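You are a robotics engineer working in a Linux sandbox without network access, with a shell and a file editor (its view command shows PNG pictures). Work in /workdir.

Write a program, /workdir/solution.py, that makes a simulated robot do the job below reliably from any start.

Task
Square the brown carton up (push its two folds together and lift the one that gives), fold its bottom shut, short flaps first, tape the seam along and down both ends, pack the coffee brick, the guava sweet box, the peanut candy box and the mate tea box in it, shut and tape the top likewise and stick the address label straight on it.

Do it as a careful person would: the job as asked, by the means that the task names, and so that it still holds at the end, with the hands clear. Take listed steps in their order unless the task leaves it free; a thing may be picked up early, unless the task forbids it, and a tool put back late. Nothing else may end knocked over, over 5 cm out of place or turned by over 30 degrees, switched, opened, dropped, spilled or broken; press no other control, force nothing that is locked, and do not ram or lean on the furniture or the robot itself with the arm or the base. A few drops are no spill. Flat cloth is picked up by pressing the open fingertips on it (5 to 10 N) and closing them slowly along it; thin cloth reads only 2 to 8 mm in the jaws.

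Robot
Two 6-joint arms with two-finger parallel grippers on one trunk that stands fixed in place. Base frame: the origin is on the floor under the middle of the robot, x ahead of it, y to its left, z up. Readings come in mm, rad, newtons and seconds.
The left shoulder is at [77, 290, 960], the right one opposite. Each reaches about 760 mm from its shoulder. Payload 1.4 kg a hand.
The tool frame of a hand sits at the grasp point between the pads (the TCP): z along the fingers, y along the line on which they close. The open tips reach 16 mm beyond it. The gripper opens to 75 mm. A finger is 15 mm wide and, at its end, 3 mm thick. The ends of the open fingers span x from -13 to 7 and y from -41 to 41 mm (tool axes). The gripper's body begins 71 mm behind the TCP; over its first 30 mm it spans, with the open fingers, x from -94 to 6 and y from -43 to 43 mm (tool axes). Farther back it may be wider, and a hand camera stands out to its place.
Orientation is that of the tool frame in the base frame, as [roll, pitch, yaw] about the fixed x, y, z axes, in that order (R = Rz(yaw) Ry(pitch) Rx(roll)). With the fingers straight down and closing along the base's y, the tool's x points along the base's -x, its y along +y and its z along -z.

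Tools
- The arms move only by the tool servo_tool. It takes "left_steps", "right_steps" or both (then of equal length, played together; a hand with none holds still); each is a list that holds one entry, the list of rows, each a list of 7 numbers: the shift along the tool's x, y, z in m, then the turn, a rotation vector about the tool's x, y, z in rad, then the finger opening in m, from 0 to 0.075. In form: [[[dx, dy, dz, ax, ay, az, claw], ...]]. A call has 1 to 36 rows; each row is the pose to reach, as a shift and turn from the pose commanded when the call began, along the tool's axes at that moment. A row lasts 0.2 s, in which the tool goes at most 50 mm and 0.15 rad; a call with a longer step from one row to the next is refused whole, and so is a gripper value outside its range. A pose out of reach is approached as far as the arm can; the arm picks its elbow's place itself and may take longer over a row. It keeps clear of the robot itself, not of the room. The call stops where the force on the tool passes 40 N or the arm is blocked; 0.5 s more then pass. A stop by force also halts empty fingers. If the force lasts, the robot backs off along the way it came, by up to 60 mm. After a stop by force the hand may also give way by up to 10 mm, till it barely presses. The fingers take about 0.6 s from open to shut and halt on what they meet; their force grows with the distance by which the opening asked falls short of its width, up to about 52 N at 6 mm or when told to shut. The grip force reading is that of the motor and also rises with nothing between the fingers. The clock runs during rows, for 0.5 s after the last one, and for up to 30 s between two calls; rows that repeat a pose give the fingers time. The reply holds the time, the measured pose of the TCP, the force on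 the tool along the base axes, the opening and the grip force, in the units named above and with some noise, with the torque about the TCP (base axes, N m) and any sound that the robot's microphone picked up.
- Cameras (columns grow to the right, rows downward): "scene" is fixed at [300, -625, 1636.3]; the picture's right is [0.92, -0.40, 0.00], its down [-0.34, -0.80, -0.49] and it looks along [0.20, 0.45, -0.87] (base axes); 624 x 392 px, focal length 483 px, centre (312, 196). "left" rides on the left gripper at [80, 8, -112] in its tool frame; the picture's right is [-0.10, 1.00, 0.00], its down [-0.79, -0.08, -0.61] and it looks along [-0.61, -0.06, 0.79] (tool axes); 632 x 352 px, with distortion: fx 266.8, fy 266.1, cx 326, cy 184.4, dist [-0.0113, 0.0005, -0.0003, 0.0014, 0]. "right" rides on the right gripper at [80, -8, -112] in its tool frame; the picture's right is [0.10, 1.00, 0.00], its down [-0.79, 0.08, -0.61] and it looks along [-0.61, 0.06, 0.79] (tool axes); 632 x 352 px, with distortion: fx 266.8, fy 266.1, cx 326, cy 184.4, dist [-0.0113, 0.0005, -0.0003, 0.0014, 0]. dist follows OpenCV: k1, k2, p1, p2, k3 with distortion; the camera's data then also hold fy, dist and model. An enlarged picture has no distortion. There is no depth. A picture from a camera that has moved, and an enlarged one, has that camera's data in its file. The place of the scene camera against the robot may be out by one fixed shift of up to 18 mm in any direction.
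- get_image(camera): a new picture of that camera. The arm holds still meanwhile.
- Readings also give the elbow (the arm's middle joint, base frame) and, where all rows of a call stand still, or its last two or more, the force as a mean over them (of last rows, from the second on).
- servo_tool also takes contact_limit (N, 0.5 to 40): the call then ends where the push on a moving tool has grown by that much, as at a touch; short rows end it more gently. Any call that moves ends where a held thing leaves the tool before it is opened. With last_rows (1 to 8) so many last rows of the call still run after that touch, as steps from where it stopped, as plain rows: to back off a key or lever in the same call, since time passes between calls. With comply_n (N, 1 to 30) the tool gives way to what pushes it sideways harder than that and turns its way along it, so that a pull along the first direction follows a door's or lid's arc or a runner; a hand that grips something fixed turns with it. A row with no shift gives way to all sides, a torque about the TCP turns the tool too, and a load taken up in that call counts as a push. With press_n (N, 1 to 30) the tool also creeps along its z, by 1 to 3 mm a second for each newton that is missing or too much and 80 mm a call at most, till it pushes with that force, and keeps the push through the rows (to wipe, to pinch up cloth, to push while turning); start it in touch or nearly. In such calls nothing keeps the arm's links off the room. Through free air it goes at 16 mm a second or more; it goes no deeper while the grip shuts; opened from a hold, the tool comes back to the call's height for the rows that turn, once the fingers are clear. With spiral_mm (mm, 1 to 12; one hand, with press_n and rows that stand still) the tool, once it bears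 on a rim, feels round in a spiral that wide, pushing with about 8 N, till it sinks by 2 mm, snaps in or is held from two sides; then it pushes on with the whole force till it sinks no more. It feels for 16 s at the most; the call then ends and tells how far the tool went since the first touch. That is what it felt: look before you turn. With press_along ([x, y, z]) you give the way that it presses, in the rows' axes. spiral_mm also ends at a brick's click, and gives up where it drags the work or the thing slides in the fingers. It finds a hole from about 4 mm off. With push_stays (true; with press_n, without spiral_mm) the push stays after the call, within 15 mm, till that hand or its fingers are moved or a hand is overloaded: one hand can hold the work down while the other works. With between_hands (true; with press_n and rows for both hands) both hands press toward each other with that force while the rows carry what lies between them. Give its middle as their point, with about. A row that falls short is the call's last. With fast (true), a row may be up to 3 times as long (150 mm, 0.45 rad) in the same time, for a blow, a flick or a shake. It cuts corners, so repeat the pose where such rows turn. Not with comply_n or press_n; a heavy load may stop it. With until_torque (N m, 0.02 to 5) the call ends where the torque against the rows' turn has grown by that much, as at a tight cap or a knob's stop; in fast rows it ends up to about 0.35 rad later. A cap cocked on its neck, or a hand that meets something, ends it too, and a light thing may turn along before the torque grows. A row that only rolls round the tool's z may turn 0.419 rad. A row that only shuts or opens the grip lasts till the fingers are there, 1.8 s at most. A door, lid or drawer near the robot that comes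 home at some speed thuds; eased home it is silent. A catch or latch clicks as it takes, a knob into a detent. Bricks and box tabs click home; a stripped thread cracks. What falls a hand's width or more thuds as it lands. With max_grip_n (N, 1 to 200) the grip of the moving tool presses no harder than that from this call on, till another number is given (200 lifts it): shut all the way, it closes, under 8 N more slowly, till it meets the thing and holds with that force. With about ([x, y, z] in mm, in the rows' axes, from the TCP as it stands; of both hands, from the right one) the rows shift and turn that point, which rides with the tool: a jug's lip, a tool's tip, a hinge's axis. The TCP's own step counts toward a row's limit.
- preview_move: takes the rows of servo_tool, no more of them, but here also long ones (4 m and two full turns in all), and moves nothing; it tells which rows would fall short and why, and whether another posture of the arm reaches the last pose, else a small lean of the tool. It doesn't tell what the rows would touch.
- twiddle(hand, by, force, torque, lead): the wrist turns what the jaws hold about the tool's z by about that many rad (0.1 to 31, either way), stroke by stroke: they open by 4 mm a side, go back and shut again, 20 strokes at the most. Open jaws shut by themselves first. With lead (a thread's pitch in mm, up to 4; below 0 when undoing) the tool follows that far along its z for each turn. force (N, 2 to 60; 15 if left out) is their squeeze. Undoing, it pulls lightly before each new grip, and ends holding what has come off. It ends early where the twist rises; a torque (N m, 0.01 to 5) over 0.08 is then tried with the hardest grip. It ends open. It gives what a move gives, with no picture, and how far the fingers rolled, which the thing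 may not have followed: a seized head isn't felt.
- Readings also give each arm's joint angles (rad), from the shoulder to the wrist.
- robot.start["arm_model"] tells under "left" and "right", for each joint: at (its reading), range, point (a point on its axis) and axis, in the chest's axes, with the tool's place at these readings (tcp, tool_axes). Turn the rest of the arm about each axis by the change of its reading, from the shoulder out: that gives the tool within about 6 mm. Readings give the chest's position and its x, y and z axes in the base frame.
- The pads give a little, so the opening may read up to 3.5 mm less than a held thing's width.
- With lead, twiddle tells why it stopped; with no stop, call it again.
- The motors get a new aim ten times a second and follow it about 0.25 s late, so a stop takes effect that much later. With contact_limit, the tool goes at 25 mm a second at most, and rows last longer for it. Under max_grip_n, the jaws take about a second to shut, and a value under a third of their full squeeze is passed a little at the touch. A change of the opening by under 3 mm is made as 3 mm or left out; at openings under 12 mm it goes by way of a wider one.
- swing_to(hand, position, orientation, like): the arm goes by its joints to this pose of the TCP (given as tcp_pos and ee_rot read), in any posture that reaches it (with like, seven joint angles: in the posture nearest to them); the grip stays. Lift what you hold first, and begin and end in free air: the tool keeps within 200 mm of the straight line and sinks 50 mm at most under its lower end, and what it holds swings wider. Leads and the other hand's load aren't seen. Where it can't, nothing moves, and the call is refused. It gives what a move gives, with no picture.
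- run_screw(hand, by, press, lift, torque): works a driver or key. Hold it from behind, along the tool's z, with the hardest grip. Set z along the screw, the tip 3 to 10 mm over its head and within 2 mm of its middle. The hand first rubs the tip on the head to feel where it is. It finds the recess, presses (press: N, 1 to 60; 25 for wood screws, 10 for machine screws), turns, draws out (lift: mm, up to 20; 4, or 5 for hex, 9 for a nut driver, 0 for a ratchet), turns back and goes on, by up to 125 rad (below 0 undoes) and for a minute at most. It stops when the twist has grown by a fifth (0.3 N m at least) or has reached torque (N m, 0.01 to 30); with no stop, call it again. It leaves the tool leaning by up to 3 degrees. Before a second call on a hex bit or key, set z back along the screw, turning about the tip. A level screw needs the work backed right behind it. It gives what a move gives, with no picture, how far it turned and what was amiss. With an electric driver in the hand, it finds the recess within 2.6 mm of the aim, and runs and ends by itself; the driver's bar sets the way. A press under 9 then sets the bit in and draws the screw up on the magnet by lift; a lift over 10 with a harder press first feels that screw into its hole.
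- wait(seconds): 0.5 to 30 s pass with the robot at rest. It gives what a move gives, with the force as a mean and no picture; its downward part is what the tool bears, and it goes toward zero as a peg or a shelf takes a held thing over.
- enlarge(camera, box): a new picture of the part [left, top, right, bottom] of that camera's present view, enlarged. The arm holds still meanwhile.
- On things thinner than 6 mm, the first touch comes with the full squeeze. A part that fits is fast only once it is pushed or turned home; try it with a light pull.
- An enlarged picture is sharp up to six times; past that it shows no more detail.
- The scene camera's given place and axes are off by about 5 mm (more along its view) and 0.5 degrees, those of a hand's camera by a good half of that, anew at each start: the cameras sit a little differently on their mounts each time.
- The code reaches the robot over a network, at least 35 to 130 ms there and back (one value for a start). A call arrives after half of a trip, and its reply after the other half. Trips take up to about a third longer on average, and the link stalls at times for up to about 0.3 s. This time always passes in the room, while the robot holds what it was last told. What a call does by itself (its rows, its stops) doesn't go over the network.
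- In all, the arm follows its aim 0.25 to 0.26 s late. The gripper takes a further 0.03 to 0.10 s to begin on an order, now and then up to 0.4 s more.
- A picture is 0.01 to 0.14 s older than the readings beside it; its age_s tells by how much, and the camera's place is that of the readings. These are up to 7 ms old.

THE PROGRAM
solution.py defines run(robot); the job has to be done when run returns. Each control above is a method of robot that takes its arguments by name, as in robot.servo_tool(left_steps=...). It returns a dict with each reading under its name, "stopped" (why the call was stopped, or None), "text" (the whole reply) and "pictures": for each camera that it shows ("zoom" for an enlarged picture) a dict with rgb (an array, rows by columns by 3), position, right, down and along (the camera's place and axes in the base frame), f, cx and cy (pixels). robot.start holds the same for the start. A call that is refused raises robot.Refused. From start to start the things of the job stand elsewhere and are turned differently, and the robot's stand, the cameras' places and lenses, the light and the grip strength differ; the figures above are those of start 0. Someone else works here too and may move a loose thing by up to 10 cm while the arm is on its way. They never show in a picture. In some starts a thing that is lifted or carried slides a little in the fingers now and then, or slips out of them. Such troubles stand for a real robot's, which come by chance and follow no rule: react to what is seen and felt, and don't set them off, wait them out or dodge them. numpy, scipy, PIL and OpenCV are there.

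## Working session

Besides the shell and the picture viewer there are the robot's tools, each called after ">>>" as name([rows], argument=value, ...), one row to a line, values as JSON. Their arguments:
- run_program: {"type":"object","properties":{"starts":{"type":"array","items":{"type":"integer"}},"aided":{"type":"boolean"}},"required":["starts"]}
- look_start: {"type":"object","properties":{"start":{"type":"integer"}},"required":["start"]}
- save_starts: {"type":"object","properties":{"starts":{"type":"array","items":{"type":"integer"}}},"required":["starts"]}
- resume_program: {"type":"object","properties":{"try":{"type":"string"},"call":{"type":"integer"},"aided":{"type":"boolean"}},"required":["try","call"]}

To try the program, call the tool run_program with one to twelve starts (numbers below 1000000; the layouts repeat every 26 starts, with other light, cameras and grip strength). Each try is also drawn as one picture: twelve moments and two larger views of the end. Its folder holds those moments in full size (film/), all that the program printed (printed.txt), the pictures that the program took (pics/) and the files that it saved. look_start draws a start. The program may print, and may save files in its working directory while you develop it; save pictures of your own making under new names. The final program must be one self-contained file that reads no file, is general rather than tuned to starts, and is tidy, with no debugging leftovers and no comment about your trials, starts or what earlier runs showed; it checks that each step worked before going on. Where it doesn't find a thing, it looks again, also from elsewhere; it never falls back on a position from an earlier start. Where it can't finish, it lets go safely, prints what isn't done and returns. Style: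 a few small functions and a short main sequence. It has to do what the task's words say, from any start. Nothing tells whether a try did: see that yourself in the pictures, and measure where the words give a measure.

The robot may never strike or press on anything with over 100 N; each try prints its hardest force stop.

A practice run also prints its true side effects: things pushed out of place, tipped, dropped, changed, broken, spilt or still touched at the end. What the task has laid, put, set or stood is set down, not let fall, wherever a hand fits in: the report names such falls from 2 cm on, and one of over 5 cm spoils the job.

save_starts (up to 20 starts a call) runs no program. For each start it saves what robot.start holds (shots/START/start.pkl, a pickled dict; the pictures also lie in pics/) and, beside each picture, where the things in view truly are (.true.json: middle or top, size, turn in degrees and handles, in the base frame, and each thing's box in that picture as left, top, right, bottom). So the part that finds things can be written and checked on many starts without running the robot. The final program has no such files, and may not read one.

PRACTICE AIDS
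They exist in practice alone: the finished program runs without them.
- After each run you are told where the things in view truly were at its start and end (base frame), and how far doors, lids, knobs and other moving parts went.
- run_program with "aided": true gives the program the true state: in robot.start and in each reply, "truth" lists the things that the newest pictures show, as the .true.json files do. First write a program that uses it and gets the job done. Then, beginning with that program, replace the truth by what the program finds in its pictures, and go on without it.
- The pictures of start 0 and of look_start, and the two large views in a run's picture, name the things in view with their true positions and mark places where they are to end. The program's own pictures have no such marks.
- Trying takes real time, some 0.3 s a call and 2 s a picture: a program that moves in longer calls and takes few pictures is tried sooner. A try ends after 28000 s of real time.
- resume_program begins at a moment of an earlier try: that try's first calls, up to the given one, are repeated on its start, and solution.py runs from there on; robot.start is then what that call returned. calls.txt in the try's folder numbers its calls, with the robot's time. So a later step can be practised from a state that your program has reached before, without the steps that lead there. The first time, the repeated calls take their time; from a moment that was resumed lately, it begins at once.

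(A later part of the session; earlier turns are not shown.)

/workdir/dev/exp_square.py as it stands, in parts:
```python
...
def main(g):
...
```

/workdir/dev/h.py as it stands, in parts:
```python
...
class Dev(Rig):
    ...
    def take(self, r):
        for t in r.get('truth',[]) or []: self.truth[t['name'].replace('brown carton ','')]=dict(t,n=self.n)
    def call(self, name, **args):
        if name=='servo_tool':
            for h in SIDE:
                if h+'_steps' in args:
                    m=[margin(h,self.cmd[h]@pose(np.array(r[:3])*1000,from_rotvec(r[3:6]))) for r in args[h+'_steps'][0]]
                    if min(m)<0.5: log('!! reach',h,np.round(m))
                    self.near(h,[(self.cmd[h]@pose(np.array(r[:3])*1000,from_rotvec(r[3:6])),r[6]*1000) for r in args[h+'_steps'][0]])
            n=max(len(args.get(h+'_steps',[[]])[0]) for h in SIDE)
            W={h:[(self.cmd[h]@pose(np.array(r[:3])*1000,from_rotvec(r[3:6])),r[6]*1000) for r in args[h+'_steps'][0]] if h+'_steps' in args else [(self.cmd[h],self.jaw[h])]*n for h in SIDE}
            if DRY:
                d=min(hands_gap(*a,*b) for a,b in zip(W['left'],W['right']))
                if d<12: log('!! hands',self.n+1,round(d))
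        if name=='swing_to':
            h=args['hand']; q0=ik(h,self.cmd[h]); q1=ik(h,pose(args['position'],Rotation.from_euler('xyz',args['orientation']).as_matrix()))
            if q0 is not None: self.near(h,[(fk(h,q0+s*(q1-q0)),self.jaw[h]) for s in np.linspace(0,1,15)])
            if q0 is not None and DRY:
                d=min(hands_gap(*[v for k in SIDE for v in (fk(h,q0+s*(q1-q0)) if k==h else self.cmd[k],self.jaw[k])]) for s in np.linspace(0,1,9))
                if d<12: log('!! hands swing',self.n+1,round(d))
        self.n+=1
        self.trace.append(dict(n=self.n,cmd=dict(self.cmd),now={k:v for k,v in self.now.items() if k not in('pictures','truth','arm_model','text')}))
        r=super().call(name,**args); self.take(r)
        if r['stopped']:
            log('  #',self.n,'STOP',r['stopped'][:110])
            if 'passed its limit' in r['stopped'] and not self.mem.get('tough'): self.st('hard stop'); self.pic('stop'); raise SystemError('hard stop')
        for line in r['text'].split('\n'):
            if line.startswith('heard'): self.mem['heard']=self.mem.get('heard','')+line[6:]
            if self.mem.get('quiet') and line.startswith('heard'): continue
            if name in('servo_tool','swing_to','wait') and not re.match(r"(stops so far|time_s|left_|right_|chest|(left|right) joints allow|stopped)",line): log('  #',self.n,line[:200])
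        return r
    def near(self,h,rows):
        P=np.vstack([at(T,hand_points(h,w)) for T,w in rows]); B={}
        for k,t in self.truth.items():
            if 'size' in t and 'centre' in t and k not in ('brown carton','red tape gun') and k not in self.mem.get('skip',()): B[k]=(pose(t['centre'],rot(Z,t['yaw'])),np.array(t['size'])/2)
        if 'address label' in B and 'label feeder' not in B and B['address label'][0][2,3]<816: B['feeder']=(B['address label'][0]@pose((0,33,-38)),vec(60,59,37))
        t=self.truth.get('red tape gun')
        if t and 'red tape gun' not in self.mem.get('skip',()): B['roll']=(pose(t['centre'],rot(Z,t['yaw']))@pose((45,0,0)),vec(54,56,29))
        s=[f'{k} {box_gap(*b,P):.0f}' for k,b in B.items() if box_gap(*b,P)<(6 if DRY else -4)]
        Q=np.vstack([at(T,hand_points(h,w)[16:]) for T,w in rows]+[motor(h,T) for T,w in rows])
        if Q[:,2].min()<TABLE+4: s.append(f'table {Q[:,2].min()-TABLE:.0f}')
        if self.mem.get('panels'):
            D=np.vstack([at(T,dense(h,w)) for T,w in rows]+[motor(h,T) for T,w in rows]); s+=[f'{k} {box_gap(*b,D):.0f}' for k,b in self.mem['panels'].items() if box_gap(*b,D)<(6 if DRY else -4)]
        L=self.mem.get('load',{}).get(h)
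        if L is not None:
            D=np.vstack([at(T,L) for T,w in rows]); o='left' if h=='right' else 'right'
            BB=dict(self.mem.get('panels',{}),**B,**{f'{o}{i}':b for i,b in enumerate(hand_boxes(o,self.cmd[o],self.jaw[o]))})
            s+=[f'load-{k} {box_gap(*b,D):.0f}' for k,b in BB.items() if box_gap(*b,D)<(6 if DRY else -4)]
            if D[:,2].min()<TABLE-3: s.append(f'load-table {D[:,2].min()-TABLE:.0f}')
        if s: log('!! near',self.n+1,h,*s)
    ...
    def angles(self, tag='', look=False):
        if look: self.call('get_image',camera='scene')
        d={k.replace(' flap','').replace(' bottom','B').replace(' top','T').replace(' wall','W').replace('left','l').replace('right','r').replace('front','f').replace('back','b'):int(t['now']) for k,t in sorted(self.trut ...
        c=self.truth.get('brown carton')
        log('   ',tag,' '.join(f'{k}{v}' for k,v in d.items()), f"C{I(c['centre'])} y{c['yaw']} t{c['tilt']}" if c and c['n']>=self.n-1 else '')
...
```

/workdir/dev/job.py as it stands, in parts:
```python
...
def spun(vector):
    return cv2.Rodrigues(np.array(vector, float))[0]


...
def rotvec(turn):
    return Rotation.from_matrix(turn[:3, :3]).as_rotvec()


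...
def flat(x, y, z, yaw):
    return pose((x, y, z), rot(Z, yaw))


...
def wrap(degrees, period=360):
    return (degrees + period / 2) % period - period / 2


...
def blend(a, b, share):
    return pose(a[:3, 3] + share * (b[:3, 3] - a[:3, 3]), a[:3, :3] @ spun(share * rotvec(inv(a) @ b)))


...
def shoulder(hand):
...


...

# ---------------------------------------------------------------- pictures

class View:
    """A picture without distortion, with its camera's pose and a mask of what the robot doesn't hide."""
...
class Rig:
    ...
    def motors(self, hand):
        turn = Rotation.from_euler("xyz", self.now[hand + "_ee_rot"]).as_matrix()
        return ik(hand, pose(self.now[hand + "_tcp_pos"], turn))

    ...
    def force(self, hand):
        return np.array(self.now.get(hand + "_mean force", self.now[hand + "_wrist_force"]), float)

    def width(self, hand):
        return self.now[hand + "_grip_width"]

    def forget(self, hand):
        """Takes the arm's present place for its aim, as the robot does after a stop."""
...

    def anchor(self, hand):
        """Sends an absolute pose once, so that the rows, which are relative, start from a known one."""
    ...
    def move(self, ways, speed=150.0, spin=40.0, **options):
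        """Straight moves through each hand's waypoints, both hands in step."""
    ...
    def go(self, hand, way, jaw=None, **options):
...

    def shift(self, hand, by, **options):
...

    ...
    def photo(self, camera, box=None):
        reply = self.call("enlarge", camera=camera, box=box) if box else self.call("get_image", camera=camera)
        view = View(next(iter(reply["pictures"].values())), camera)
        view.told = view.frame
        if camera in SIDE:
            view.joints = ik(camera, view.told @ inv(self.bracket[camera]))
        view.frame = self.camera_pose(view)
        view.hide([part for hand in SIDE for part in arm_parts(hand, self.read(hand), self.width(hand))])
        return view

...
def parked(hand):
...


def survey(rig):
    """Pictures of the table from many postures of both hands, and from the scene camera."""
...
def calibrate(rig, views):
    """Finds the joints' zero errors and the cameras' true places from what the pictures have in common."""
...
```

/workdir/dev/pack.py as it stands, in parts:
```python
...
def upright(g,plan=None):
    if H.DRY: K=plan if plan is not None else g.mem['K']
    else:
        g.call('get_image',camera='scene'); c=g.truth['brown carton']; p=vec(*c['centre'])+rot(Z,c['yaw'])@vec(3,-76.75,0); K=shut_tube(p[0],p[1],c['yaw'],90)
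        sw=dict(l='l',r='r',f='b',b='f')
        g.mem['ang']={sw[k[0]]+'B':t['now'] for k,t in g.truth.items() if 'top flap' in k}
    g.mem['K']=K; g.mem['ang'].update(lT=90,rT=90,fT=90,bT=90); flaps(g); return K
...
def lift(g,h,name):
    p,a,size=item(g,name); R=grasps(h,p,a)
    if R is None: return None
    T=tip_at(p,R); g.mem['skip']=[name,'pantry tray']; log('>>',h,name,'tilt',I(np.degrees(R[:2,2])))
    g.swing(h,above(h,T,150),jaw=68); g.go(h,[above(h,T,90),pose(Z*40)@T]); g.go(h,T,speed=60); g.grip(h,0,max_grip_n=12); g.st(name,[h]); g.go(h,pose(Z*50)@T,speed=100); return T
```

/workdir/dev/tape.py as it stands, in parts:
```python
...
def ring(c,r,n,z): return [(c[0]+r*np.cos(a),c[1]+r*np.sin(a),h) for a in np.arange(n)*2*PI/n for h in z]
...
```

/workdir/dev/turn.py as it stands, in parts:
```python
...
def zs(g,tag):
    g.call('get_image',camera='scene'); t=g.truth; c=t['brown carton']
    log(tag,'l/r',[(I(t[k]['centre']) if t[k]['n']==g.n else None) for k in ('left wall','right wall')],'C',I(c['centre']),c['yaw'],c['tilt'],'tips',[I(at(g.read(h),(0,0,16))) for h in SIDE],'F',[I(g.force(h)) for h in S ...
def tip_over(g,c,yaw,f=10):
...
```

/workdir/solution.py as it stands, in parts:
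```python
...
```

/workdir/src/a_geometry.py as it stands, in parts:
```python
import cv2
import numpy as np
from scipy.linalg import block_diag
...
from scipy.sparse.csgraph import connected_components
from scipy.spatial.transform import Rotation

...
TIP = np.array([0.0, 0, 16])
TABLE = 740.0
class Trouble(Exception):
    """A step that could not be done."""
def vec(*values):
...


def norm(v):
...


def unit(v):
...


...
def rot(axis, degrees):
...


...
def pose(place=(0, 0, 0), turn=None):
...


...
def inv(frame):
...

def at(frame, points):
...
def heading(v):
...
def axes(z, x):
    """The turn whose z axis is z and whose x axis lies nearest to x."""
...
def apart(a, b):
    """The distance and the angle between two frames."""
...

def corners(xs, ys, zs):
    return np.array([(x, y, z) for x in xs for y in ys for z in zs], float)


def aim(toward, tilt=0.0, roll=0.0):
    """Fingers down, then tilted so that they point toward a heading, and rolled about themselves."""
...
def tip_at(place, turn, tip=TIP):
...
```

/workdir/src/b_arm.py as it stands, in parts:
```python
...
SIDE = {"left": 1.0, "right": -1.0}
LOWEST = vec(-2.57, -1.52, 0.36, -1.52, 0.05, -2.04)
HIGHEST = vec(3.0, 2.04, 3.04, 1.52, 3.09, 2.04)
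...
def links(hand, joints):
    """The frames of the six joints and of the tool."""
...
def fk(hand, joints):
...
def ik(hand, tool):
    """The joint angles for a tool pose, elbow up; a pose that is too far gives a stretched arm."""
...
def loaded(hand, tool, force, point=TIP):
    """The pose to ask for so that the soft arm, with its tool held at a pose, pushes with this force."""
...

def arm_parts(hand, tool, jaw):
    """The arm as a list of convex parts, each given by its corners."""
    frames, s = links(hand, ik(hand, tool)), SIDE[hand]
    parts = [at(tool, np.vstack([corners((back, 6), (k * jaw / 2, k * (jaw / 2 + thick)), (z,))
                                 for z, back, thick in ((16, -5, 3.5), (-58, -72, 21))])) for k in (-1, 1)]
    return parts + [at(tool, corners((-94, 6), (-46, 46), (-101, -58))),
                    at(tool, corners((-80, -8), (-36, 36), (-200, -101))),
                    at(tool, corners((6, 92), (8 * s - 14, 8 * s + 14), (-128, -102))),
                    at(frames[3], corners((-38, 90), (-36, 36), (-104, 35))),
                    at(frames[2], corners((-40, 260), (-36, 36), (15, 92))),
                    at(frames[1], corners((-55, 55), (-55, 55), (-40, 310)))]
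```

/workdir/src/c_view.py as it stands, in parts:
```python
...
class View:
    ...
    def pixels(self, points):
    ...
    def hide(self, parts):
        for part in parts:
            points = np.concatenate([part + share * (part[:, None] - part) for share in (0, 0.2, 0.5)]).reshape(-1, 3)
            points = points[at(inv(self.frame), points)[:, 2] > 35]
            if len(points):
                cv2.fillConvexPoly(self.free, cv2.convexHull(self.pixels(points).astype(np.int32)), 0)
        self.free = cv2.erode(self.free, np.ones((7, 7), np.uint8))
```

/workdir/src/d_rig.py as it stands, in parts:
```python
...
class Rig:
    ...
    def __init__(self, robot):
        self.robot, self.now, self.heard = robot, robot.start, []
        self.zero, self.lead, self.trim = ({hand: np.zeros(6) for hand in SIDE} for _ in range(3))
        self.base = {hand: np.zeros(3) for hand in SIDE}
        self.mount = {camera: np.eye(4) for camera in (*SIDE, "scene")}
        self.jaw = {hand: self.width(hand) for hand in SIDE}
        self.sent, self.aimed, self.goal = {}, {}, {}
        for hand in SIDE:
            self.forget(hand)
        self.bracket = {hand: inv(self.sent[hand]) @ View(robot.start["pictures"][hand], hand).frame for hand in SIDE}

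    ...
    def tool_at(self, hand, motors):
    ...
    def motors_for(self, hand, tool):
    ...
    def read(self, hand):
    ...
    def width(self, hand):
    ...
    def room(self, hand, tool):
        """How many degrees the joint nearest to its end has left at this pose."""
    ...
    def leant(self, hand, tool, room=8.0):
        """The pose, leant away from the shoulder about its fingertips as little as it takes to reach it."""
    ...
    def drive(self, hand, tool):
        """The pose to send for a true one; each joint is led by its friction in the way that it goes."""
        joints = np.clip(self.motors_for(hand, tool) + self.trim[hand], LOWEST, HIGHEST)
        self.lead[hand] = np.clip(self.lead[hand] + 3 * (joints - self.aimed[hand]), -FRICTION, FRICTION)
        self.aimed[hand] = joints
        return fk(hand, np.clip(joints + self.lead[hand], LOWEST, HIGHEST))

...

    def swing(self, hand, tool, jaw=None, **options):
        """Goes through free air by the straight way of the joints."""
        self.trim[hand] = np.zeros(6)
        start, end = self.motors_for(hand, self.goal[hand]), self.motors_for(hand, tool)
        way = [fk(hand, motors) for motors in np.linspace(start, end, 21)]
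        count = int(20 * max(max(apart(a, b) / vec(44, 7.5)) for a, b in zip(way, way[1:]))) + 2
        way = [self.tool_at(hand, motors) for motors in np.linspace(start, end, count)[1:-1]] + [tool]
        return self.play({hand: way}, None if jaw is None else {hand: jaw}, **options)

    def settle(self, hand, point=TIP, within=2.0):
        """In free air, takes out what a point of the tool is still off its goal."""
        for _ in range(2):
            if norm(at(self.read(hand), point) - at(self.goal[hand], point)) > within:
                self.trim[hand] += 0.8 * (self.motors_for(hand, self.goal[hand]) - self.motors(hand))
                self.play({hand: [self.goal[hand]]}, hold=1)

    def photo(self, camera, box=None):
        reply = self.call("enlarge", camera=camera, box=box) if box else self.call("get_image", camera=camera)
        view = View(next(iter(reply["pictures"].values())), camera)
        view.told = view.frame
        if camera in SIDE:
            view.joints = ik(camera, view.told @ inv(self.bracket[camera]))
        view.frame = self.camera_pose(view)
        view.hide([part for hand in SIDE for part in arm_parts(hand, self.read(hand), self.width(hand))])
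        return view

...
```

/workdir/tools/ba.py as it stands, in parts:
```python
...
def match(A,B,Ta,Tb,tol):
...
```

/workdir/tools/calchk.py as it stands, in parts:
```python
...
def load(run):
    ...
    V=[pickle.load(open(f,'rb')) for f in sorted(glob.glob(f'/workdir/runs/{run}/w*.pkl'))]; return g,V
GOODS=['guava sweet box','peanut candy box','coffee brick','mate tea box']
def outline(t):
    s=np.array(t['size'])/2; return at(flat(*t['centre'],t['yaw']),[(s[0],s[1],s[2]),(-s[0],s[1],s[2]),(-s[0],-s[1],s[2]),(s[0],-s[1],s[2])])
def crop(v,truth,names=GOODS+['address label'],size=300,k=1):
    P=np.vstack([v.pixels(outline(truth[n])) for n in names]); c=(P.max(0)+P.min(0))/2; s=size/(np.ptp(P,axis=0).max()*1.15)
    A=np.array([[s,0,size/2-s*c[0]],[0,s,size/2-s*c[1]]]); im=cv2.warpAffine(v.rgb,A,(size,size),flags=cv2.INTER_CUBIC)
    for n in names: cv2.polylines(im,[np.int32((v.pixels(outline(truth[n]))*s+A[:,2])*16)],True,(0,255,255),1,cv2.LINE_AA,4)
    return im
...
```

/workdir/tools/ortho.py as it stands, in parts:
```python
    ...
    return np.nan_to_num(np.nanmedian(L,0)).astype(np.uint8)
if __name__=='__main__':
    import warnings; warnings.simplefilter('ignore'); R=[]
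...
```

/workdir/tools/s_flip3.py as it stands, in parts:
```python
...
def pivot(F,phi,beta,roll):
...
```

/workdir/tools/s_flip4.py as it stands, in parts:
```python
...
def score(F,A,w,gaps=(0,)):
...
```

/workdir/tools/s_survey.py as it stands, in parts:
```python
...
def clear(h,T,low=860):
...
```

View /workdir/view/m.png

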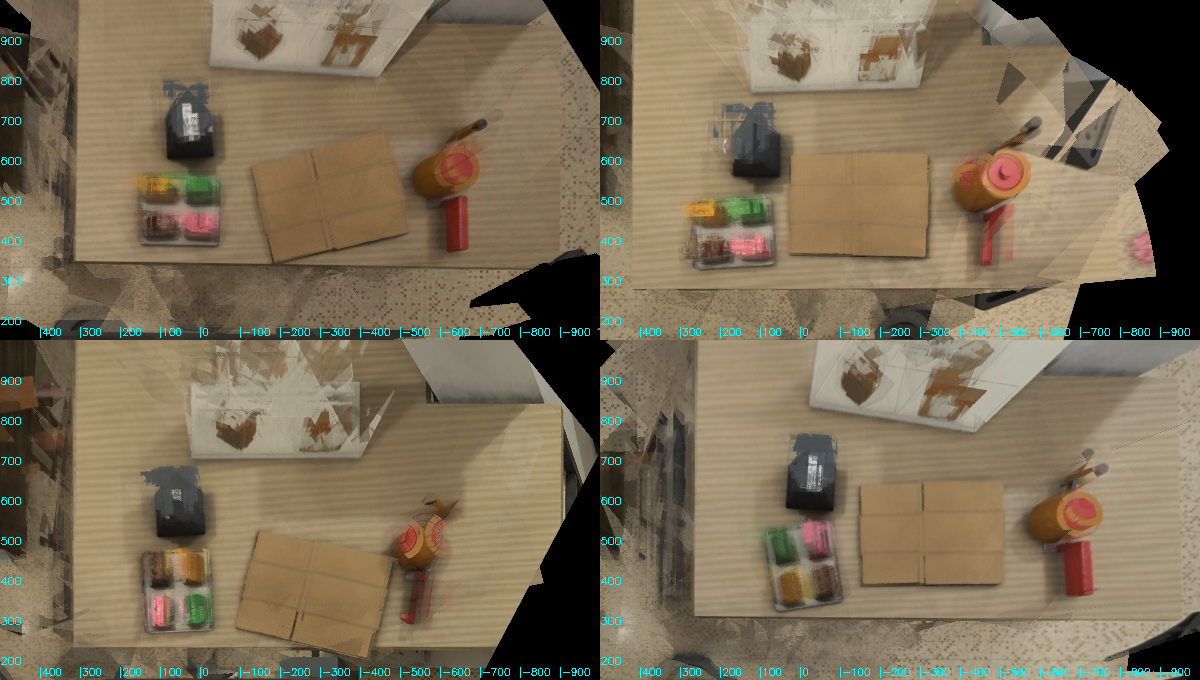

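```bash
cd /workdir && df -h . | tail -1 && python3 - <<'E'
p='src/a_geometry.py'; s=open(p).read()
s=s.replace('import cv2\n','from functools import lru_cache\nfrom itertools import product\n\nimport cv2\n',1).replace('from scipy.spatial.transform','from scipy.spatial import cKDTree\nfrom scipy.spatial.transform')
s=s.replace('''def corners(xs, ys, zs):
    return np.array([(x, y, z) for x in xs for y in ys for z in zs], float)


''','')
s+='''

def prism(outline, zs):
    """A convex solid, as two rings of corners."""
    return np.array([[(x, y, z) for x, y in outline] for z in zs], float)


def block(xs, ys, zs):
    return prism([(xs[0], ys[0]), (xs[1], ys[0]), (xs[1], ys[1]), (xs[0], ys[1])], zs)


def drum(x, y, radius, zs):
    return prism([(x + radius * np.cos(a), y + radius * np.sin(a)) for a in np.arange(20) * np.pi / 10], zs)


def skin(solids, step=10):
    """Points all over the faces of solids."""
    points = []
    for low, high in solids:
        faces = [(low[i - 1], low[i], high[i - 1], high[i]) for i in range(len(low))]
        faces += [(ring[i], ring[i + 1], ring[-1 - i], ring[-2 - i]) for ring in (low, high) for i in range(len(low) // 2 - 1)]
        for a, b, c, d in faces:
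            count = int(max(norm(b - a), norm(d - c)) / step) + 2
            rows = int(max(norm(c - a), norm(d - b)) / step) + 2
            points.append(np.linspace(np.linspace(a, b, count), np.linspace(c, d, count), rows).reshape(-1, 3))
    return np.vstack(points)
'''
open(p,'w').write(s)
p='src/b_arm.py'; s=open(p).read()
s=s[:s.index('def arm_parts')]+'''def arm_solids(hand, jaw):
    """The arm's solids, each with the number of the link that carries it."""
    side = 8 * SIDE[hand]
    fingers = [np.vstack([block((back, 6), sorted((k * jaw / 2, k * (jaw / 2 + thick))), (z,))
                          for z, back, thick in ((-58, -72, 21), (16, -5, 3.5))]) for k in (-1, 1)]
    tool = fingers + [block((-94, 6), (-44, 44), (-101, -66)), drum(-44, 0, 36, (-200, -101)),
                      block((6, 92), (side - 14, side + 14), (-128, -102))]
    return [(6, solid) for solid in tool] + [
        (3, block((-38, 38), (-38, 38), (-74, 35))), (3, at(pose((0, 0, -74), rot(Y, 90)), drum(0, 0, 30, (30, 90)))),
        (2, block((-40, 250), (-34, 34), (21, 89))), (1, block((-55, 55), (-55, 55), (0, 300)))]


@lru_cache(maxsize=None)
def arm_skin(hand, jaw):
    return [(link, skin([solid], 10 if link > 2 else 20)) for link, solid in arm_solids(hand, jaw)]


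def arm_at(hand, tool, parts):
    frames = links(hand, ik(hand, tool))
    return [at(frames[link], part) for link, part in parts]
'''
open(p,'w').write(s)
p='src/c_view.py'; s=open(p).read()
s=s.replace('''        for part in parts:
            points''','''        for part in (np.vstack(part) for part in parts):
            points''')
open(p,'w').write(s)
p='src/d_rig.py'; s=open(p).read()
s=s.replace("for part in arm_parts(hand, self.read(hand), self.width(hand))])","for part in arm_at(hand, self.read(hand), arm_solids(hand, self.width(hand)))])")
s=s.replace('''        self.sent, self.aimed''','''        self.weight = {hand: (0, TIP) for hand in SIDE}  # of what the hand carries, and where in its frame
        self.sent, self.aimed''')
s=s.replace('''        joints = np.clip(self.motors_for(hand, tool) + self.trim[hand], LOWEST, HIGHEST)
''','''        weight, middle = self.weight[hand]
        joints = np.clip(self.motors_for(hand, loaded(hand, tool, weight * Z, middle)) + self.trim[hand], LOWEST, HIGHEST)
''')
open(p,'w').write(s)
E
cat > src/f_things.py <<'E'
# ---------------------------------------------------------------- the things

BOARD, FLAP = 3.5, 76.0
WALLS = ("near", "right", "far", "left")
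GOODS = {"coffee brick": (75, 48, 40), "guava sweet box": (75, 50, 34), "peanut candy box": (72, 46, 38),
         "mate tea box": (70, 50, 40)}
ROLLER = vec(141, -50, 29)  # in the tape gun's frame
LABEL = vec(100, 70)


class Thing:
    """Solids in a frame whose origin lies in the middle of their underside."""

    def __init__(self, name, solids, weight=0.0):
        self.name, self.solids, self.weight, self.frame = name, solids, weight, None

    def shape(self):
        return self.solids

    def parts(self, frame=None):
        return [at(self.frame if frame is None else frame, solid) for solid in self.shape()]

    def middle(self):
        corners = np.vstack([np.vstack(part) for part in self.parts()])
        return (corners.min(0) + corners.max(0)) / 2

    def yaw(self):
        return heading(self.frame[:3, 0])


class Carton(Thing):
    """Its frame lies amid the walls: x from left to right, z toward the end whose flaps are worked on."""

    def __init__(self):
        super().__init__("carton", None, 0.6)
        self.angles = dict.fromkeys(WALLS, 0.0) | {"corner": 2.0}  # of these flaps, and between the walls
        self.other_end = 0.0  # the angle of the other flaps

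    def hinge(self, wall):
        """The frame at the upper edge of a wall, inside: x along it, y inward."""
        ways = [200 * X, 150 * rot(Z, self.angles["corner"]) @ X]
        ways += [-way for way in ways]
        k = WALLS.index(wall)
        return pose(ways[k - 1] / 2 + (47 if k % 2 else 50.5) * Z, axes(Z, ways[k]))

    def flap(self, wall, angle=None):
        """The frame of a flap on the table: z from its hinge to its edge."""
        return self.frame @ self.hinge(wall) @ pose(turn=rot(X, -(self.angles[wall] if angle is None else angle)))

    def shape(self):
        solids = []
        for wall, half, free in zip(WALLS, (100, 75) * 2, (100, 71.5) * 2):
            hinge, flap = self.hinge(wall), block((-free, free), (-BOARD, 0), (0, FLAP))
            high = hinge[2, 3]
            solids += [at(hinge, block((-half, half), (-BOARD, 0), (-2 * high, 0))),
                       at(hinge @ pose(turn=rot(X, -self.angles[wall])), flap),
                       at(hinge @ pose(-2 * high * Z, rot(Y, 180) @ rot(X, -self.other_end)), flap)]
        return solids

    def placed(self, x, y, yaw, pitch=0.0, up=0.0):
        """Its frame on the table, or up above it; with a pitch of 90 it lies, its open end to the robot."""
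        turn = rot(Z, yaw) @ rot(X, pitch)
        return pose((x, y, TABLE + up - min((solid @ turn[2]).min() for solid in self.shape())), turn)


def make_things():
    gun = [drum(33, 8, 55, (4, 54)), drum(33, 8, 37, (54, 58)), block((-153, -24), (-28, -6), (10, 48)),
           drum(*ROLLER[:2], 12.5, (4, 54))]
    things = [Carton(), Thing("tape gun", gun, 5.0), Thing("tray", [block((-100, 100), (-85, 85), (0, 12))]),
              Thing("feeder", [block((-59, 59), (-60, 60), (0, 75))]),
              Thing("label", [block((-50, 50), (-35, 35), (0, 0.3))])]
    things += [Thing(name, [block((-a / 2, a / 2), (-b / 2, b / 2), (0, c))], 1.5) for name, (a, b, c) in GOODS.items()]
    return {thing.name: thing for thing in things}
E
cat > src/g_find.py <<'E'
# ---------------------------------------------------------------- finding things

def find_things(job):
    raise NotImplementedError


def fit(thing, views, others, wide=False):
    raise NotImplementedError
E
cat > src/h_job.py <<'E'
# ---------------------------------------------------------------- the robot among the things

STAND = skin([block((-100, 135), (-450, 450), (700, 885))], 25)
SIGHT = unit(vec(-0.42, 0, 0.9))  # where a hand's camera sees best, in the tool's axes


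class Slipped(Trouble):
    """A carried thing left the fingers."""


class Job(Rig):
    """The rig, with what it knows of the things on the table."""

    def __init__(self, robot):
        super().__init__(robot)
        self.things, self.clutter, self.held = make_things(), np.zeros((0, 3)), {}
        self.carton, self.gun, self.label = (self.things[name] for name in ("carton", "tape gun", "label"))

    def play(self, ways, jaws=None, hold=0, **options):
        done = super().play(ways, jaws, hold, **options)
        for hand, (thing, grip) in list(self.held.items()):
            thing.frame = self.read(hand) @ grip
            if hand in ways and not done and "left the tool" in self.now["text"]:
                self.let_go(hand)
                raise Slipped(f"the {thing.name} slipped out of the fingers")
        return done

    def hold(self, hand, thing):
        self.held[hand] = (thing, inv(self.read(hand)) @ thing.frame)
        self.weight[hand] = (thing.weight, at(inv(self.read(hand)), thing.middle()))

    def let_go(self, hand):
        self.held.pop(hand, None)
        self.weight[hand] = (0, TIP)

    def carrying(self, hand, frame):
        """The tool's pose for the held thing to lie in this frame."""
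        return frame @ inv(self.held[hand][1])

    def body(self, hand, tool, jaw=None):
        """Points all over an arm and its load."""
        parts = arm_skin(hand, 5 * round((self.jaw[hand] if jaw is None else jaw) / 5))
        if hand in self.held:
            thing, grip = self.held[hand]
            parts = parts + [(6, skin(thing.parts(grip), 15))]
        return np.vstack(arm_at(hand, tool, parts))

    def obstacles(self, *but):
        """All but these things and hands, for measuring gaps."""
        loads = [thing for thing, _ in self.held.values()]
        things = [thing for thing in self.things.values() if thing not in (*but, *loads) and thing.frame is not None]
        arms = [self.body(hand, self.goal[hand]) for hand in SIDE if hand not in but]
        return cKDTree(np.vstack([STAND, self.clutter, *arms, *(skin(thing.parts()) for thing in things)]))

    def ease(self, hand, tools, obstacles, jaw=None, enough=10.0):
        """The least of the joints' room (degrees) and half the gap to obstacles (mm) at these poses."""
        least = min(enough, *(self.room(hand, tool) for tool in tools))
        return min(least, *(gap(self.body(hand, tool, jaw), obstacles) / 2 for tool in tools)) if least > 0 else least

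    def raised(self, hand, tool, by):
        return self.leant(hand, pose(by * Z) @ tool)

    def travel(self, hand, tool, jaw=None):
        """Goes to a pose through free air, by a way that is clear of things."""
        obstacles, widest, start = self.obstacles(hand), max(self.jaw[hand], jaw or 0), self.goal[hand]

        @lru_cache(maxsize=None)
        def leg(a, b):
            tools = self.joint_way(hand, stops[a], stops[b])
            clouds = (self.body(hand, tool, self.jaw[hand] if a == 0 else widest) for tool in tools)
            return min(min(gap(cloud, obstacles), cloud[:, 2].min() - TABLE + 5) for cloud in clouds)

        stops = [start, tool, tip_at((330, 340 * SIDE[hand], 1050), aim(0, 35))]
        stops += [self.raised(hand, end @ pose(-back * Z), up) for end in (start, tool) for back, up in ((0, 70), (70, 30), (30, 160))]
        routes = [(0, *first, *middle, *last, 1) for middle in ((), (2,))
                  for first in ((), (3,), (4,), (5,)) for last in ((), (6,), (7,), (8,))]
        enough = min(22, leg(0, 0) - 3, leg(1, 1) - 3)
        route = best(sorted(routes, key=len), lambda route: min(map(leg, route, route[1:])), enough)
        for stop in route[1:]:
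            if not self.swing(hand, stops[stop], jaw if len(route) == 2 or stop != route[1] else None):
                raise Trouble(f"the {hand} arm was stopped on its way")

    def watching(self, hand, thing, turn=0):
        """A pose from which a hand's camera has a good view of a thing."""
        s, middle, obstacles = SIDE[hand], thing.middle(), self.obstacles(hand)
        distance = 210 + max(norm(part - middle).max() for part in thing.parts())
        eye, tools = self.bracket[hand][:3, 3], []
        for way, steep, spin in product((115, 135, 95, 155, 180), (50, 65), range(0, 360, 30)):
            sight = -rot(Z, s * (way + turn)) @ rot(Y, -steep) @ X
            tools.append(tip_at(middle - distance * sight, axes(sight, rot(sight, spin) @ Z) @ axes(SIGHT, X).T, eye))
        return best(tools, lambda tool: self.ease(hand, [tool], obstacles, 75, 15), 15)

    def glance(self, thing, hands=SIDE):
        """Finds a thing anew from where the cameras are."""
        views = [self.photo(hand) for hand in hands] + self.scene_photos(thing)
        return fit(thing, views, [other for other in self.things.values() if other is not thing])

    def scene_photos(self, thing):
        spots = self.overview.pixels(np.vstack([np.vstack(part) for part in thing.parts()]))
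        size = self.overview.free.shape[::-1]
        low, high = np.clip([spots.min(0) - 35, spots.max(0) + 35], 0, size).astype(int).tolist()
        return [self.photo("scene", low + high)] if min(np.subtract(high, low)) > 60 else []

    def look(self, thing, hands=SIDE):
        """Finds a thing anew, with the hands drawn back to see it; from elsewhere too if need be."""
        for turn in (0, 40, -30):
            for hand in hands:
                self.travel(hand, self.watching(hand, thing, turn), 75)
                self.play({hand: [self.goal[hand]]}, hold=1)
            if self.glance(thing, hands):
                return
        raise Trouble(f"the {thing.name} can't be found")


def gap(points, obstacles):
    return min(obstacles.query(points, distance_upper_bound=40)[0].min(), 40)


def best(choices, score, enough=np.inf):
    """The first choice whose score is enough, or else the one with the highest."""
    scored = []
    for choice in choices:
        scored.append((score(choice), choice))
        if scored[-1][0] >= enough:
            break
    return max(scored, key=lambda pair: pair[0])[1]
E
python3 - <<'E'
p='/workdir/src/d_rig.py'; s=open(p).read()
a=s.index('    def swing('); b=s.index('    def settle(')
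s=s[:a]+'''    def joint_way(self, hand, start, end):
        """The poses, a row apart, that follow a start on the straight way of the joints."""
        ends = self.motors_for(hand, start), self.motors_for(hand, end)
        way = [fk(hand, motors) for motors in np.linspace(*ends, 9)]
        count = int(8 * max(max(apart(a, b) / vec(44, 7.5)) for a, b in zip(way, way[1:]))) + 2
        return [self.tool_at(hand, motors) for motors in np.linspace(*ends, count)[1:-1]] + [end]

    def swing(self, hand, tool, jaw=None, **options):
        self.trim[hand] = np.zeros(6)
        return self.play({hand: self.joint_way(hand, self.goal[hand], tool)}, None if jaw is None else {hand: jaw}, **options)

'''+s[b:]
open(p,'w').write(s)
E
grep -n "left the tool\|held thing\|reach" runs/0[2-7]*/log.txt | grep -v '!!' | cut -c1-260 | sed 's/.*# *[0-9]* //' | sort | uniq -c | sort -rn | head -12; grep -h "shut\|pinched" runs/04[23]_start17/log.txt runs/075*/log.txt| cut -c1-150 | head
```

```text
/dev/vda        252G  3.2G   78G   4% /
      3 right hand out of reach, approached as far as the arm can: row 1 (row 1: joint 4 at its end (1 is at the shoulder); short by 7.0 mm and 0.0 rad)
      2 right hand out of reach, approached as far as the arm can: row 2 (row 2: joint 4 at its end (1 is at the shoulder); short by 6.0 mm and 0.0 rad)
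      2 right hand out of reach, approached as far as the arm can: row 1 (row 1: joint 4 at its end (1 is at the shoulder); short by 18.0 mm and 0.0 rad)
      2 right hand out of reach, approached as far as the arm can: row 1 (row 1: joint 4 at its end (1 is at the shoulder); short by 17.0 mm and 0.0 rad)
      1 right hand out of reach, approached as far as the arm can: row 7 (row 7: joint 4 at its end (1 is at the shoulder); short by 12.0 mm and 0.0 rad)
      1 right hand out of reach, approached as far as the arm can: row 6 (row 6: joint 4 at its end (1 is at the shoulder); short by 8.0 mm and 0.0 rad)
      1 right hand out of reach, approached as far as the arm can: row 5 (row 5: joint 4 at its end (1 is at the shoulder); short by 6.0 mm and 0.0 rad)
      1 right hand out of reach, approached as far as the arm can: row 5 (row 5: joint 4 at its end (1 is at the shoulder); short by 5.0 mm and 0.0 rad)
      1 right hand out of reach, approached as far as the arm can: row 5 (row 5: joint 4 at its end (1 is at the shoulder); short by 14.0 mm and 0.0 rad)
      1 right hand out of reach, approached as far as the arm can: row 4 (row 4: the arm would meet the other arm; short by 1.0 mm and 0.122 rad)
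      1 right hand out of reach, approached as far as the arm can: row 4 (row 4: joint 4 at its end (1 is at the shoulder); short by 17.0 mm and 0.0 rad)
      1 right hand out of reach, approached as far as the arm can: row 3 (row 3: joint 4 at its end (1 is at the shoulder); short by 12.0 mm and 0.0 rad)
[70 t=81] shut |l (349,-145,916) e(2,-1,18) a(-1,-4,0) F(0,0,3) w3
[93 t=102] shut |l (503,-131,982) e(2,1,3) a(0,-1,0) F(2,-1,4) w3 |r (514,-270,974) e(3,-5,-2) a(-1,0,0) F(3,-1,0) w3
pinched [578.0, 106.0, 824.0] (-144,318,-23) [70.0, 100.0, 0.0] -89.0 6 True
[565 t=739] pinched |l (529,105,825) e(1,-1,4) a(0,-1,0) F(-2,0,2) w0 |r (381,-479,973) e(1,1,-3) a(1,0,-1) F(0,0,-1) w30
```

```bash
cd /workdir && grep -rh -i "held\|left the" runs/*/log.txt runs/*/calls.txt 2>/dev/null | grep -v "^\[" | grep -i "left the\|thing" | cut -c1-200 | sort | uniq -c | sort -rn | head -5; grep -h "^  #" runs/*/log.txt | sed 's/^  # *[0-9]* //; s/[0-9.-]\+/N/g' | cut -c1-110 | sort | uniq -c | sort -rn | head -14; cat tools/build.py tools/last.sh
```

```text
      1   # 36 STOP stopped in row 1 (right hand): the held thing left the tool; the commanded pose is now the measured one
     45 stops so far: N, the hardest at N N
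     23 right hand out of reach, approached as far as the arm can: row N (row N: joint N at its end (N is at the shoul
      7 heard: rip
      6 the right forearm leant on something, up to N N
      6 right hand out of reach, approached as far as the arm can: row N (row N: the arm would meet the other arm; sho
      6 STOP stopped in row N (left hand): the force on the tool passed its limit at N N (the readings are from after 
      5 left hand out of reach, approached as far as the arm can: row N (row N: the arm is stretched; short by N mm an
      5 heard: snap
      2 left hand out of reach, approached as far as the arm can: row N (row N: the arm would meet the other arm; shor
      2 heard: rip, rip
      1 STOP stopped in row N (right hand): the held thing left the tool; the commanded pose is now the measured one
      1 STOP stopped in row N (right hand): the force on the tool passed its limit at N N (the readings are from after
      1 STOP stopped in row N (right hand): the force on the tool changed by as much as was asked; the commanded pose 
      1 STOP stopped in row N (left hand): the force on the tool changed by as much as was asked; the commanded pose n
"""src/*.py -> dev/job.py (and, with 'final', solution.py)"""
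import glob,sys
s='\n\n\n'.join(open(f).read().strip('\n') for f in sorted(glob.glob('/workdir/src/*.py')))+'\n'
open('/workdir/dev/job.py','w').write(s)
if 'final' in sys.argv: open('/workdir/solution.py','w').write(s)
#!/bin/bash
# show log of last run and make a montage of its v*.png ; usage: last.sh cols scale [n-th last]
cd /workdir; python3 -c "from PIL import Image; Image.new(\"RGB\",(8,8)).save(\"view/m.png\")"; d=$(ls -d runs/* | sort -V | tail -${3:-1} | head -1); echo $d; cat $d/log.txt 2>/dev/null | cut -c1-330
f=$(ls $d/v*.png 2>/dev/null); [ -n "$f" ] && python3 tools/mont.py view/m.png ${1:-3} ${2:-1.0} $f
exit 0
```

```bash
cd /workdir && sed -i 's/class Slipped(Trouble):/class Missed(Trouble):/; s/"""A carried thing left the fingers."""/"""A grip or a push that failed, and may be tried again."""/; s/raise Slipped(/raise Missed(/' src/h_job.py && cat > src/i_handle.py <<'E'
# ---------------------------------------------------------------- taking and putting

AHEAD, REVERSED = pose((-50, -17, 27), aim(0)), pose((-50, -17, 27), aim(180, -15))  # grips on the gun's handle


def persist(job, thing, done, act, hands=SIDE, tries=3):
    """Acts, and looks at what came of it, till the thing is as it should be."""
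    for _ in range(tries):
        if done():
            return
        try:
            act()
        except Missed as miss:
            print(f"Once more: {miss}.")
            withdraw(job, hands)
        job.look(thing, hands)
    if not done():
        raise Trouble(f"the {thing.name} didn't come right in {tries} tries")


def withdraw(job, hands=SIDE):
    """Opens the hands and draws them back."""
    for hand in hands:
        job.let_go(hand)
        job.forget(hand)
        job.grip(hand, min(job.width(hand) + 16, 75))
        job.go(hand, job.raised(hand, job.goal[hand] @ pose(-45 * Z), 15), speed=80)


def take(job, hand, thing, grip, jaw, width, squeeze=200, way_in=55 * Z):
    """Takes a loose thing by a grip that is given in its frame."""
    seen = thing.frame
    job.travel(hand, job.leant(hand, pose(way_in) @ seen @ grip, 3), jaw)
    if not job.glance(thing, [hand]) or apart(seen, thing.frame)[0] > 15:
        raise Missed(f"the {thing.name} is no longer where it was")
    tool = thing.frame @ grip
    job.go(hand, pose(0.7 * way_in) @ tool, speed=60)
    job.settle(hand)
    if not job.go(hand, tool, contact_limit=12) or abs(job.grip(hand, 0, max_grip_n=squeeze) - width) > 5:
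        raise Missed(f"the fingers didn't get hold of the {thing.name}")
    off = inv(job.read(hand)) @ tool
    thing.frame = job.read(hand) @ pose(off[:3, 3] * (1, 0, 1), spun(rotvec(off) * Y)) @ inv(grip)
    job.hold(hand, thing)


def put_down(job, hand, frame, jaw, above=30):
    tool = job.carrying(hand, frame)
    job.travel(hand, pose(above * Z) @ tool)
    job.settle(hand)
    job.go(hand, pose(4 * Z) @ tool, speed=60)
    job.let_go(hand)
    job.go(hand, tool, speed=20)
    job.grip(hand, jaw)
    job.go(hand, job.raised(hand, tool, 60))


def near_to(frame, other, distance, angle):
    return all(np.less(apart(frame, other), (distance, angle)))


def move_gun(job, place):
    def act():
        grips = [pose(AHEAD[:3, 3], aim(0, tilt)) for tilt in (0, 12, 24)]
        grip = best(grips, lambda grip: min(job.room("right", frame @ grip) for frame in (job.gun.frame, place)), 6)
        take(job, "right", job.gun, grip, 60, 21)
        job.shift("right", 30 * Z, speed=80)
        put_down(job, "right", place, 60)

    persist(job, job.gun, lambda: near_to(job.gun.frame, place, 18, 8), act, ["right"], 4)
E
cat > src/j_square.py <<'E'
# ---------------------------------------------------------------- squaring the carton up

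LOWER_TIP, UPPER_TIP = vec(0, -4.5, 16), vec(0, 8, 16)  # of the right hand, opened by 9 mm, at the fold


def ground(carton, frame=None):
    """The frame on the table under the middle of the lying carton's lowest wall, x to the right."""
    frame = carton.frame if frame is None else frame
    return flat(*(frame @ carton.hinge("near") @ pose(-50.5 * Z))[:2, 3], TABLE, heading(frame[:3, 0]))


def at_left_fold(base, x=-103, z=0):
    return base @ tip_at((x, 0, z), aim(0, 30, -90))


def at_right_fold(base, angle, out=0, up=0):
    """The right hand with its upper fingertip on the fold that rises."""
    spot = vec(100 + out, 0, 4 + up) + rot(Y, -max(angle, 2)) @ (150 * X)
    return base @ tip_at(spot, aim(180, np.interp(angle, (15, 60), (37, 25)), 90), UPPER_TIP)


def place_to_square(job):
    """The nearest place for the flat carton where it and both hands have room till it is picked up."""
    carton, obstacles = job.carton, job.obstacles(*SIDE, job.carton, job.gun)
    folded = Carton()
    folded.angles["corner"] = 138
    folded.frame = folded.placed(0, 0, 0, 90)
    swept = skin(folded.parts(inv(ground(folded)) @ folded.frame), 20)

    def ease(frame):
        base = ground(carton, frame)
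        least = job.ease("left", [at_left_fold(base, x) for x in (-115, -90)], obstacles, 0, 6)
        if least > 0:
            least = min(least, gap(at(base, swept), obstacles) / 2,
                        job.ease("right", [at_right_fold(base, angle) for angle in (0, 90, 143)], obstacles, 10))
        return least

    x, y = carton.frame[:2, 3]
    places = [carton.placed(x + dx, y + dy, yaw, 90) for dx, dy, yaw in product(range(-80, 61, 20), range(-80, 81, 20), (-90, -80, -100))]
    places = [place for place in places if 400 < place[0, 3] < 500]
    return best(sorted(places, key=lambda place: apart(place, carton.frame) @ vec(1, 2) - place[1, 3] / 2), ease, 6)


def place_for_gun(job, frame):
    """A place out of the right hand's way at the fold, where the gun can be taken by either grip."""
    base, home = ground(job.carton, frame), job.gun.frame
    busy = cKDTree(np.vstack([job.clutter, *(skin(job.carton.parts(at_place)) for at_place in (frame, job.carton.frame)),
                              *(job.body("right", at_right_fold(base, 0, out, -3), 10) for out in (0, 18))]))
    outline = skin(job.gun.shape(), 15)

    def ease(place):
        room = min(job.room("right", place @ grip) for grip in (AHEAD, REVERSED))
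        return min(room, gap(at(place, outline), busy) / 2) if room > 0 else room

    places = [flat(home[0, 3] + dx, y, TABLE, yaw) for dx, y, yaw in product(range(-100, 1, 20), range(-540, -720, -15), (45, 30, 60))]
    return best(sorted(places, key=lambda place: apart(place, home)[0]), ease, 7)


def drag(job, place):
    """Presses open fingertips on the flat carton, and draws it toward a place."""
    carton, obstacles = job.carton, job.obstacles(*SIDE, job.carton)
    start = carton.frame
    end = blend(start, place, min(1, 60 / max(apart(start, place)[1], 1)))
    grips = [tip_at((x, 5, z), rot(X, -90) @ aim(toward)) for x, z in ((0, 0), (0, 50), (60, 50), (-60, 50)) for toward in range(0, 360, 45)]
    hand, grip = best(list(product(("right", "left"), grips)),
                      lambda how: job.ease(how[0], [start @ how[1], end @ how[1]], obstacles, 75), 10)
    job.travel(hand, pose(40 * Z) @ start @ grip, 75)
    if not job.glance(carton, [hand]) or apart(start, carton.frame)[0] > 15:
        raise Missed("the carton is no longer where it was")
    pull = unit((end @ grip - start @ grip)[:3, 3]) * 3
    job.go(hand, [pose(8 * Z) @ start @ grip, loaded(hand, start @ grip, -8 * Z)], speed=50)
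    job.go(hand, [loaded(hand, blend(start, end, share) @ grip, pull - 8 * Z) for share in (0.1, 0.4, 0.7, 1)], speed=70, spin=25)
    job.go(hand, [job.read(hand), pose(40 * Z) @ job.read(hand)], speed=70)
    carton.frame = end


def meet_folds(job, base, angle):
    """Brings the fingertips to the folds. A flat carton's hinge is felt from the table. Gives the shifted base."""
    job.travel("left", at_left_fold(base, -115, 25), 0)
    job.travel("right", at_right_fold(base, angle, 22, 25), 9)
    for hand in SIDE:
        job.settle(hand)
    sink = -3 if angle < 8 else 0
    for x, out in ((-114, 16), (-94, 0)):
        job.move({"left": at_left_fold(base, x), "right": at_right_fold(base, angle, out, sink)}, speed=30)
    along, left = base[:3, 0], job.read("left")
    job.move({"left": loaded("left", left, 10 * along - 4 * Z),
              "right": loaded("right", pose(-sink * Z) @ job.read("right"), -10 * along, UPPER_TIP)}, speed=30)
    off = (at(job.read("right"), UPPER_TIP) - at(at_right_fold(base, angle), UPPER_TIP)) @ along
    return pose(off * along) @ base, left


def open_up(job):
    """Pushes the folds together and lifts the right one, then folds on past square, as the creases spring back."""
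    carton = job.carton
    first = carton.angles["corner"]
    base, left = meet_folds(job, ground(carton), first)
    along = base[:3, 0]

    def push_to(angle, force):
        tool = at_right_fold(base, angle)
        return loaded("right", tool, base[:3, :3] @ force, UPPER_TIP)

    for angle in [angle for angle in (6, 10, 15, 25, 40, 55, 70, 80, 90) if angle > first]:
        force, way = min(24, 200 / angle + 4), unit(200 * X + rot(Y, -angle) @ (150 * X))
        job.move({"left": loaded("left", left, force * along - 4 * Z),
                  "right": push_to(angle, -force * way - np.interp(angle, (40, 70), (0, 3)) * Z)}, speed=50)
        if angle > 20 and norm(at(job.read("right"), UPPER_TIP) - at(at_right_fold(base, angle), UPPER_TIP)) > 22:
            raise Missed("the fold didn't give")
    job.go("left", [pose(60 * Z - 12 * along) @ left, job.raised("left", pose(-40 * along) @ left, 110)])
    carton.angles["corner"] = 138
    carton.frame = base @ carton.placed(75 * np.cos(np.radians(138)), 0, 0, 90, -TABLE)
    job.travel("left", job.watching("left", carton), 75)
    job.go("right", [push_to(angle, rot(Y, -angle) @ (-6.5 * X) - 2.5 * X) for angle in (100, 110, 120, 130, 137, 143)], speed=50, hold=2)
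    job.go("right", [push_to(angle, rot(Y, -angle) @ (-4 * X)) for angle in range(140, 95, -10)], speed=70)
    job.shift("right", 40 * Z + 30 * along, speed=60)
    carton.angles["corner"] = 85
    carton.frame = base @ carton.placed(6, 0, 0, 90, -TABLE)


def square_up(job):
    carton, place = job.carton, place_to_square(job)
    job.gun_home = job.gun.frame
    move_gun(job, place_for_gun(job, place))
    persist(job, carton, lambda: near_to(carton.frame, place, 12, 5), lambda: drag(job, place), tries=6)
    persist(job, carton, lambda: carton.angles["corner"] > 76, lambda: open_up(job), tries=4)
E
cat > src/k_flaps.py <<'E'
# ---------------------------------------------------------------- standing the carton up, and folding its flaps

FOLD_YAW, TAPE_YAW = -88, -48
SHORT = {"left": "left", "right": "right"}


def station(job, yaw):
    """Where the carton stands to be worked on: in line with the tray, and clear of it and of the feeder."""
    tray, feeder = job.things["tray"], job.things["feeder"]
    edge = min(part[..., 1].min() for part in tray.parts() + feeder.parts())
    half = np.abs(rot(Z, yaw)[1]) @ (103.5, 78.5, 0)
    return np.clip(tray.frame[0, 3] + 15, 415, 450), min(-205, edge - half - 20), yaw


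def edge_grip(along, slant, turn, out=62):
    """A pinch on a flap, in its frame; with no slant the fingers point at the hinge."""
    z = rot(Y, -slant) @ -Z
    return pose((along, -BOARD / 2, out), axes(z, np.cross(turn * Y, z)))


def pinch(job, hand, way, jaw=32):
    job.travel(hand, way[0], jaw)
    job.settle(hand)
    job.go(hand, way[1:], speed=60)
    if not 1.2 < job.grip(hand, 0, max_grip_n=200) < 8:
        raise Missed("the fingers didn't get hold of a flap")


def rest_angle(most):
    """Where a flap comes to rest that has been folded so far."""
    return 0.575 * most - 6.9


def stands(carton):
    return carton.frame[2, 2] > 0.9


def stand_up(job):
    """Lifts the lying carton by its uppermost flap, and sets it down with its open end up."""
    carton, obstacles, end = job.carton, job.obstacles(*SIDE, job.carton), vec(*station(job, FOLD_YAW))
    start, flap = vec(*carton.frame[:2, 3], carton.yaw()), carton.flap("far")
    frames = [carton.placed(*(end + pitch / 80 * (start - end)), pitch, 14) for pitch in (76, 60, 40, 20, 0)]

    def way(how):
        along, slant, dip = how
        tool = flap @ edge_grip(along, slant, -1)
        first = pose(tool[:3, 3], rot(carton.frame[:3, 0], -dip) @ tool[:3, :3])
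        return [pose(flap[:3, :3] @ (20, -12, 45)) @ first, first] + [frame @ inv(carton.frame) @ tool for frame in frames]

    tools = way(best(list(product((40, 20, 60), (-60, -50, -70), (12, 18))), lambda how: job.ease("left", way(how), obstacles, 30), 8))
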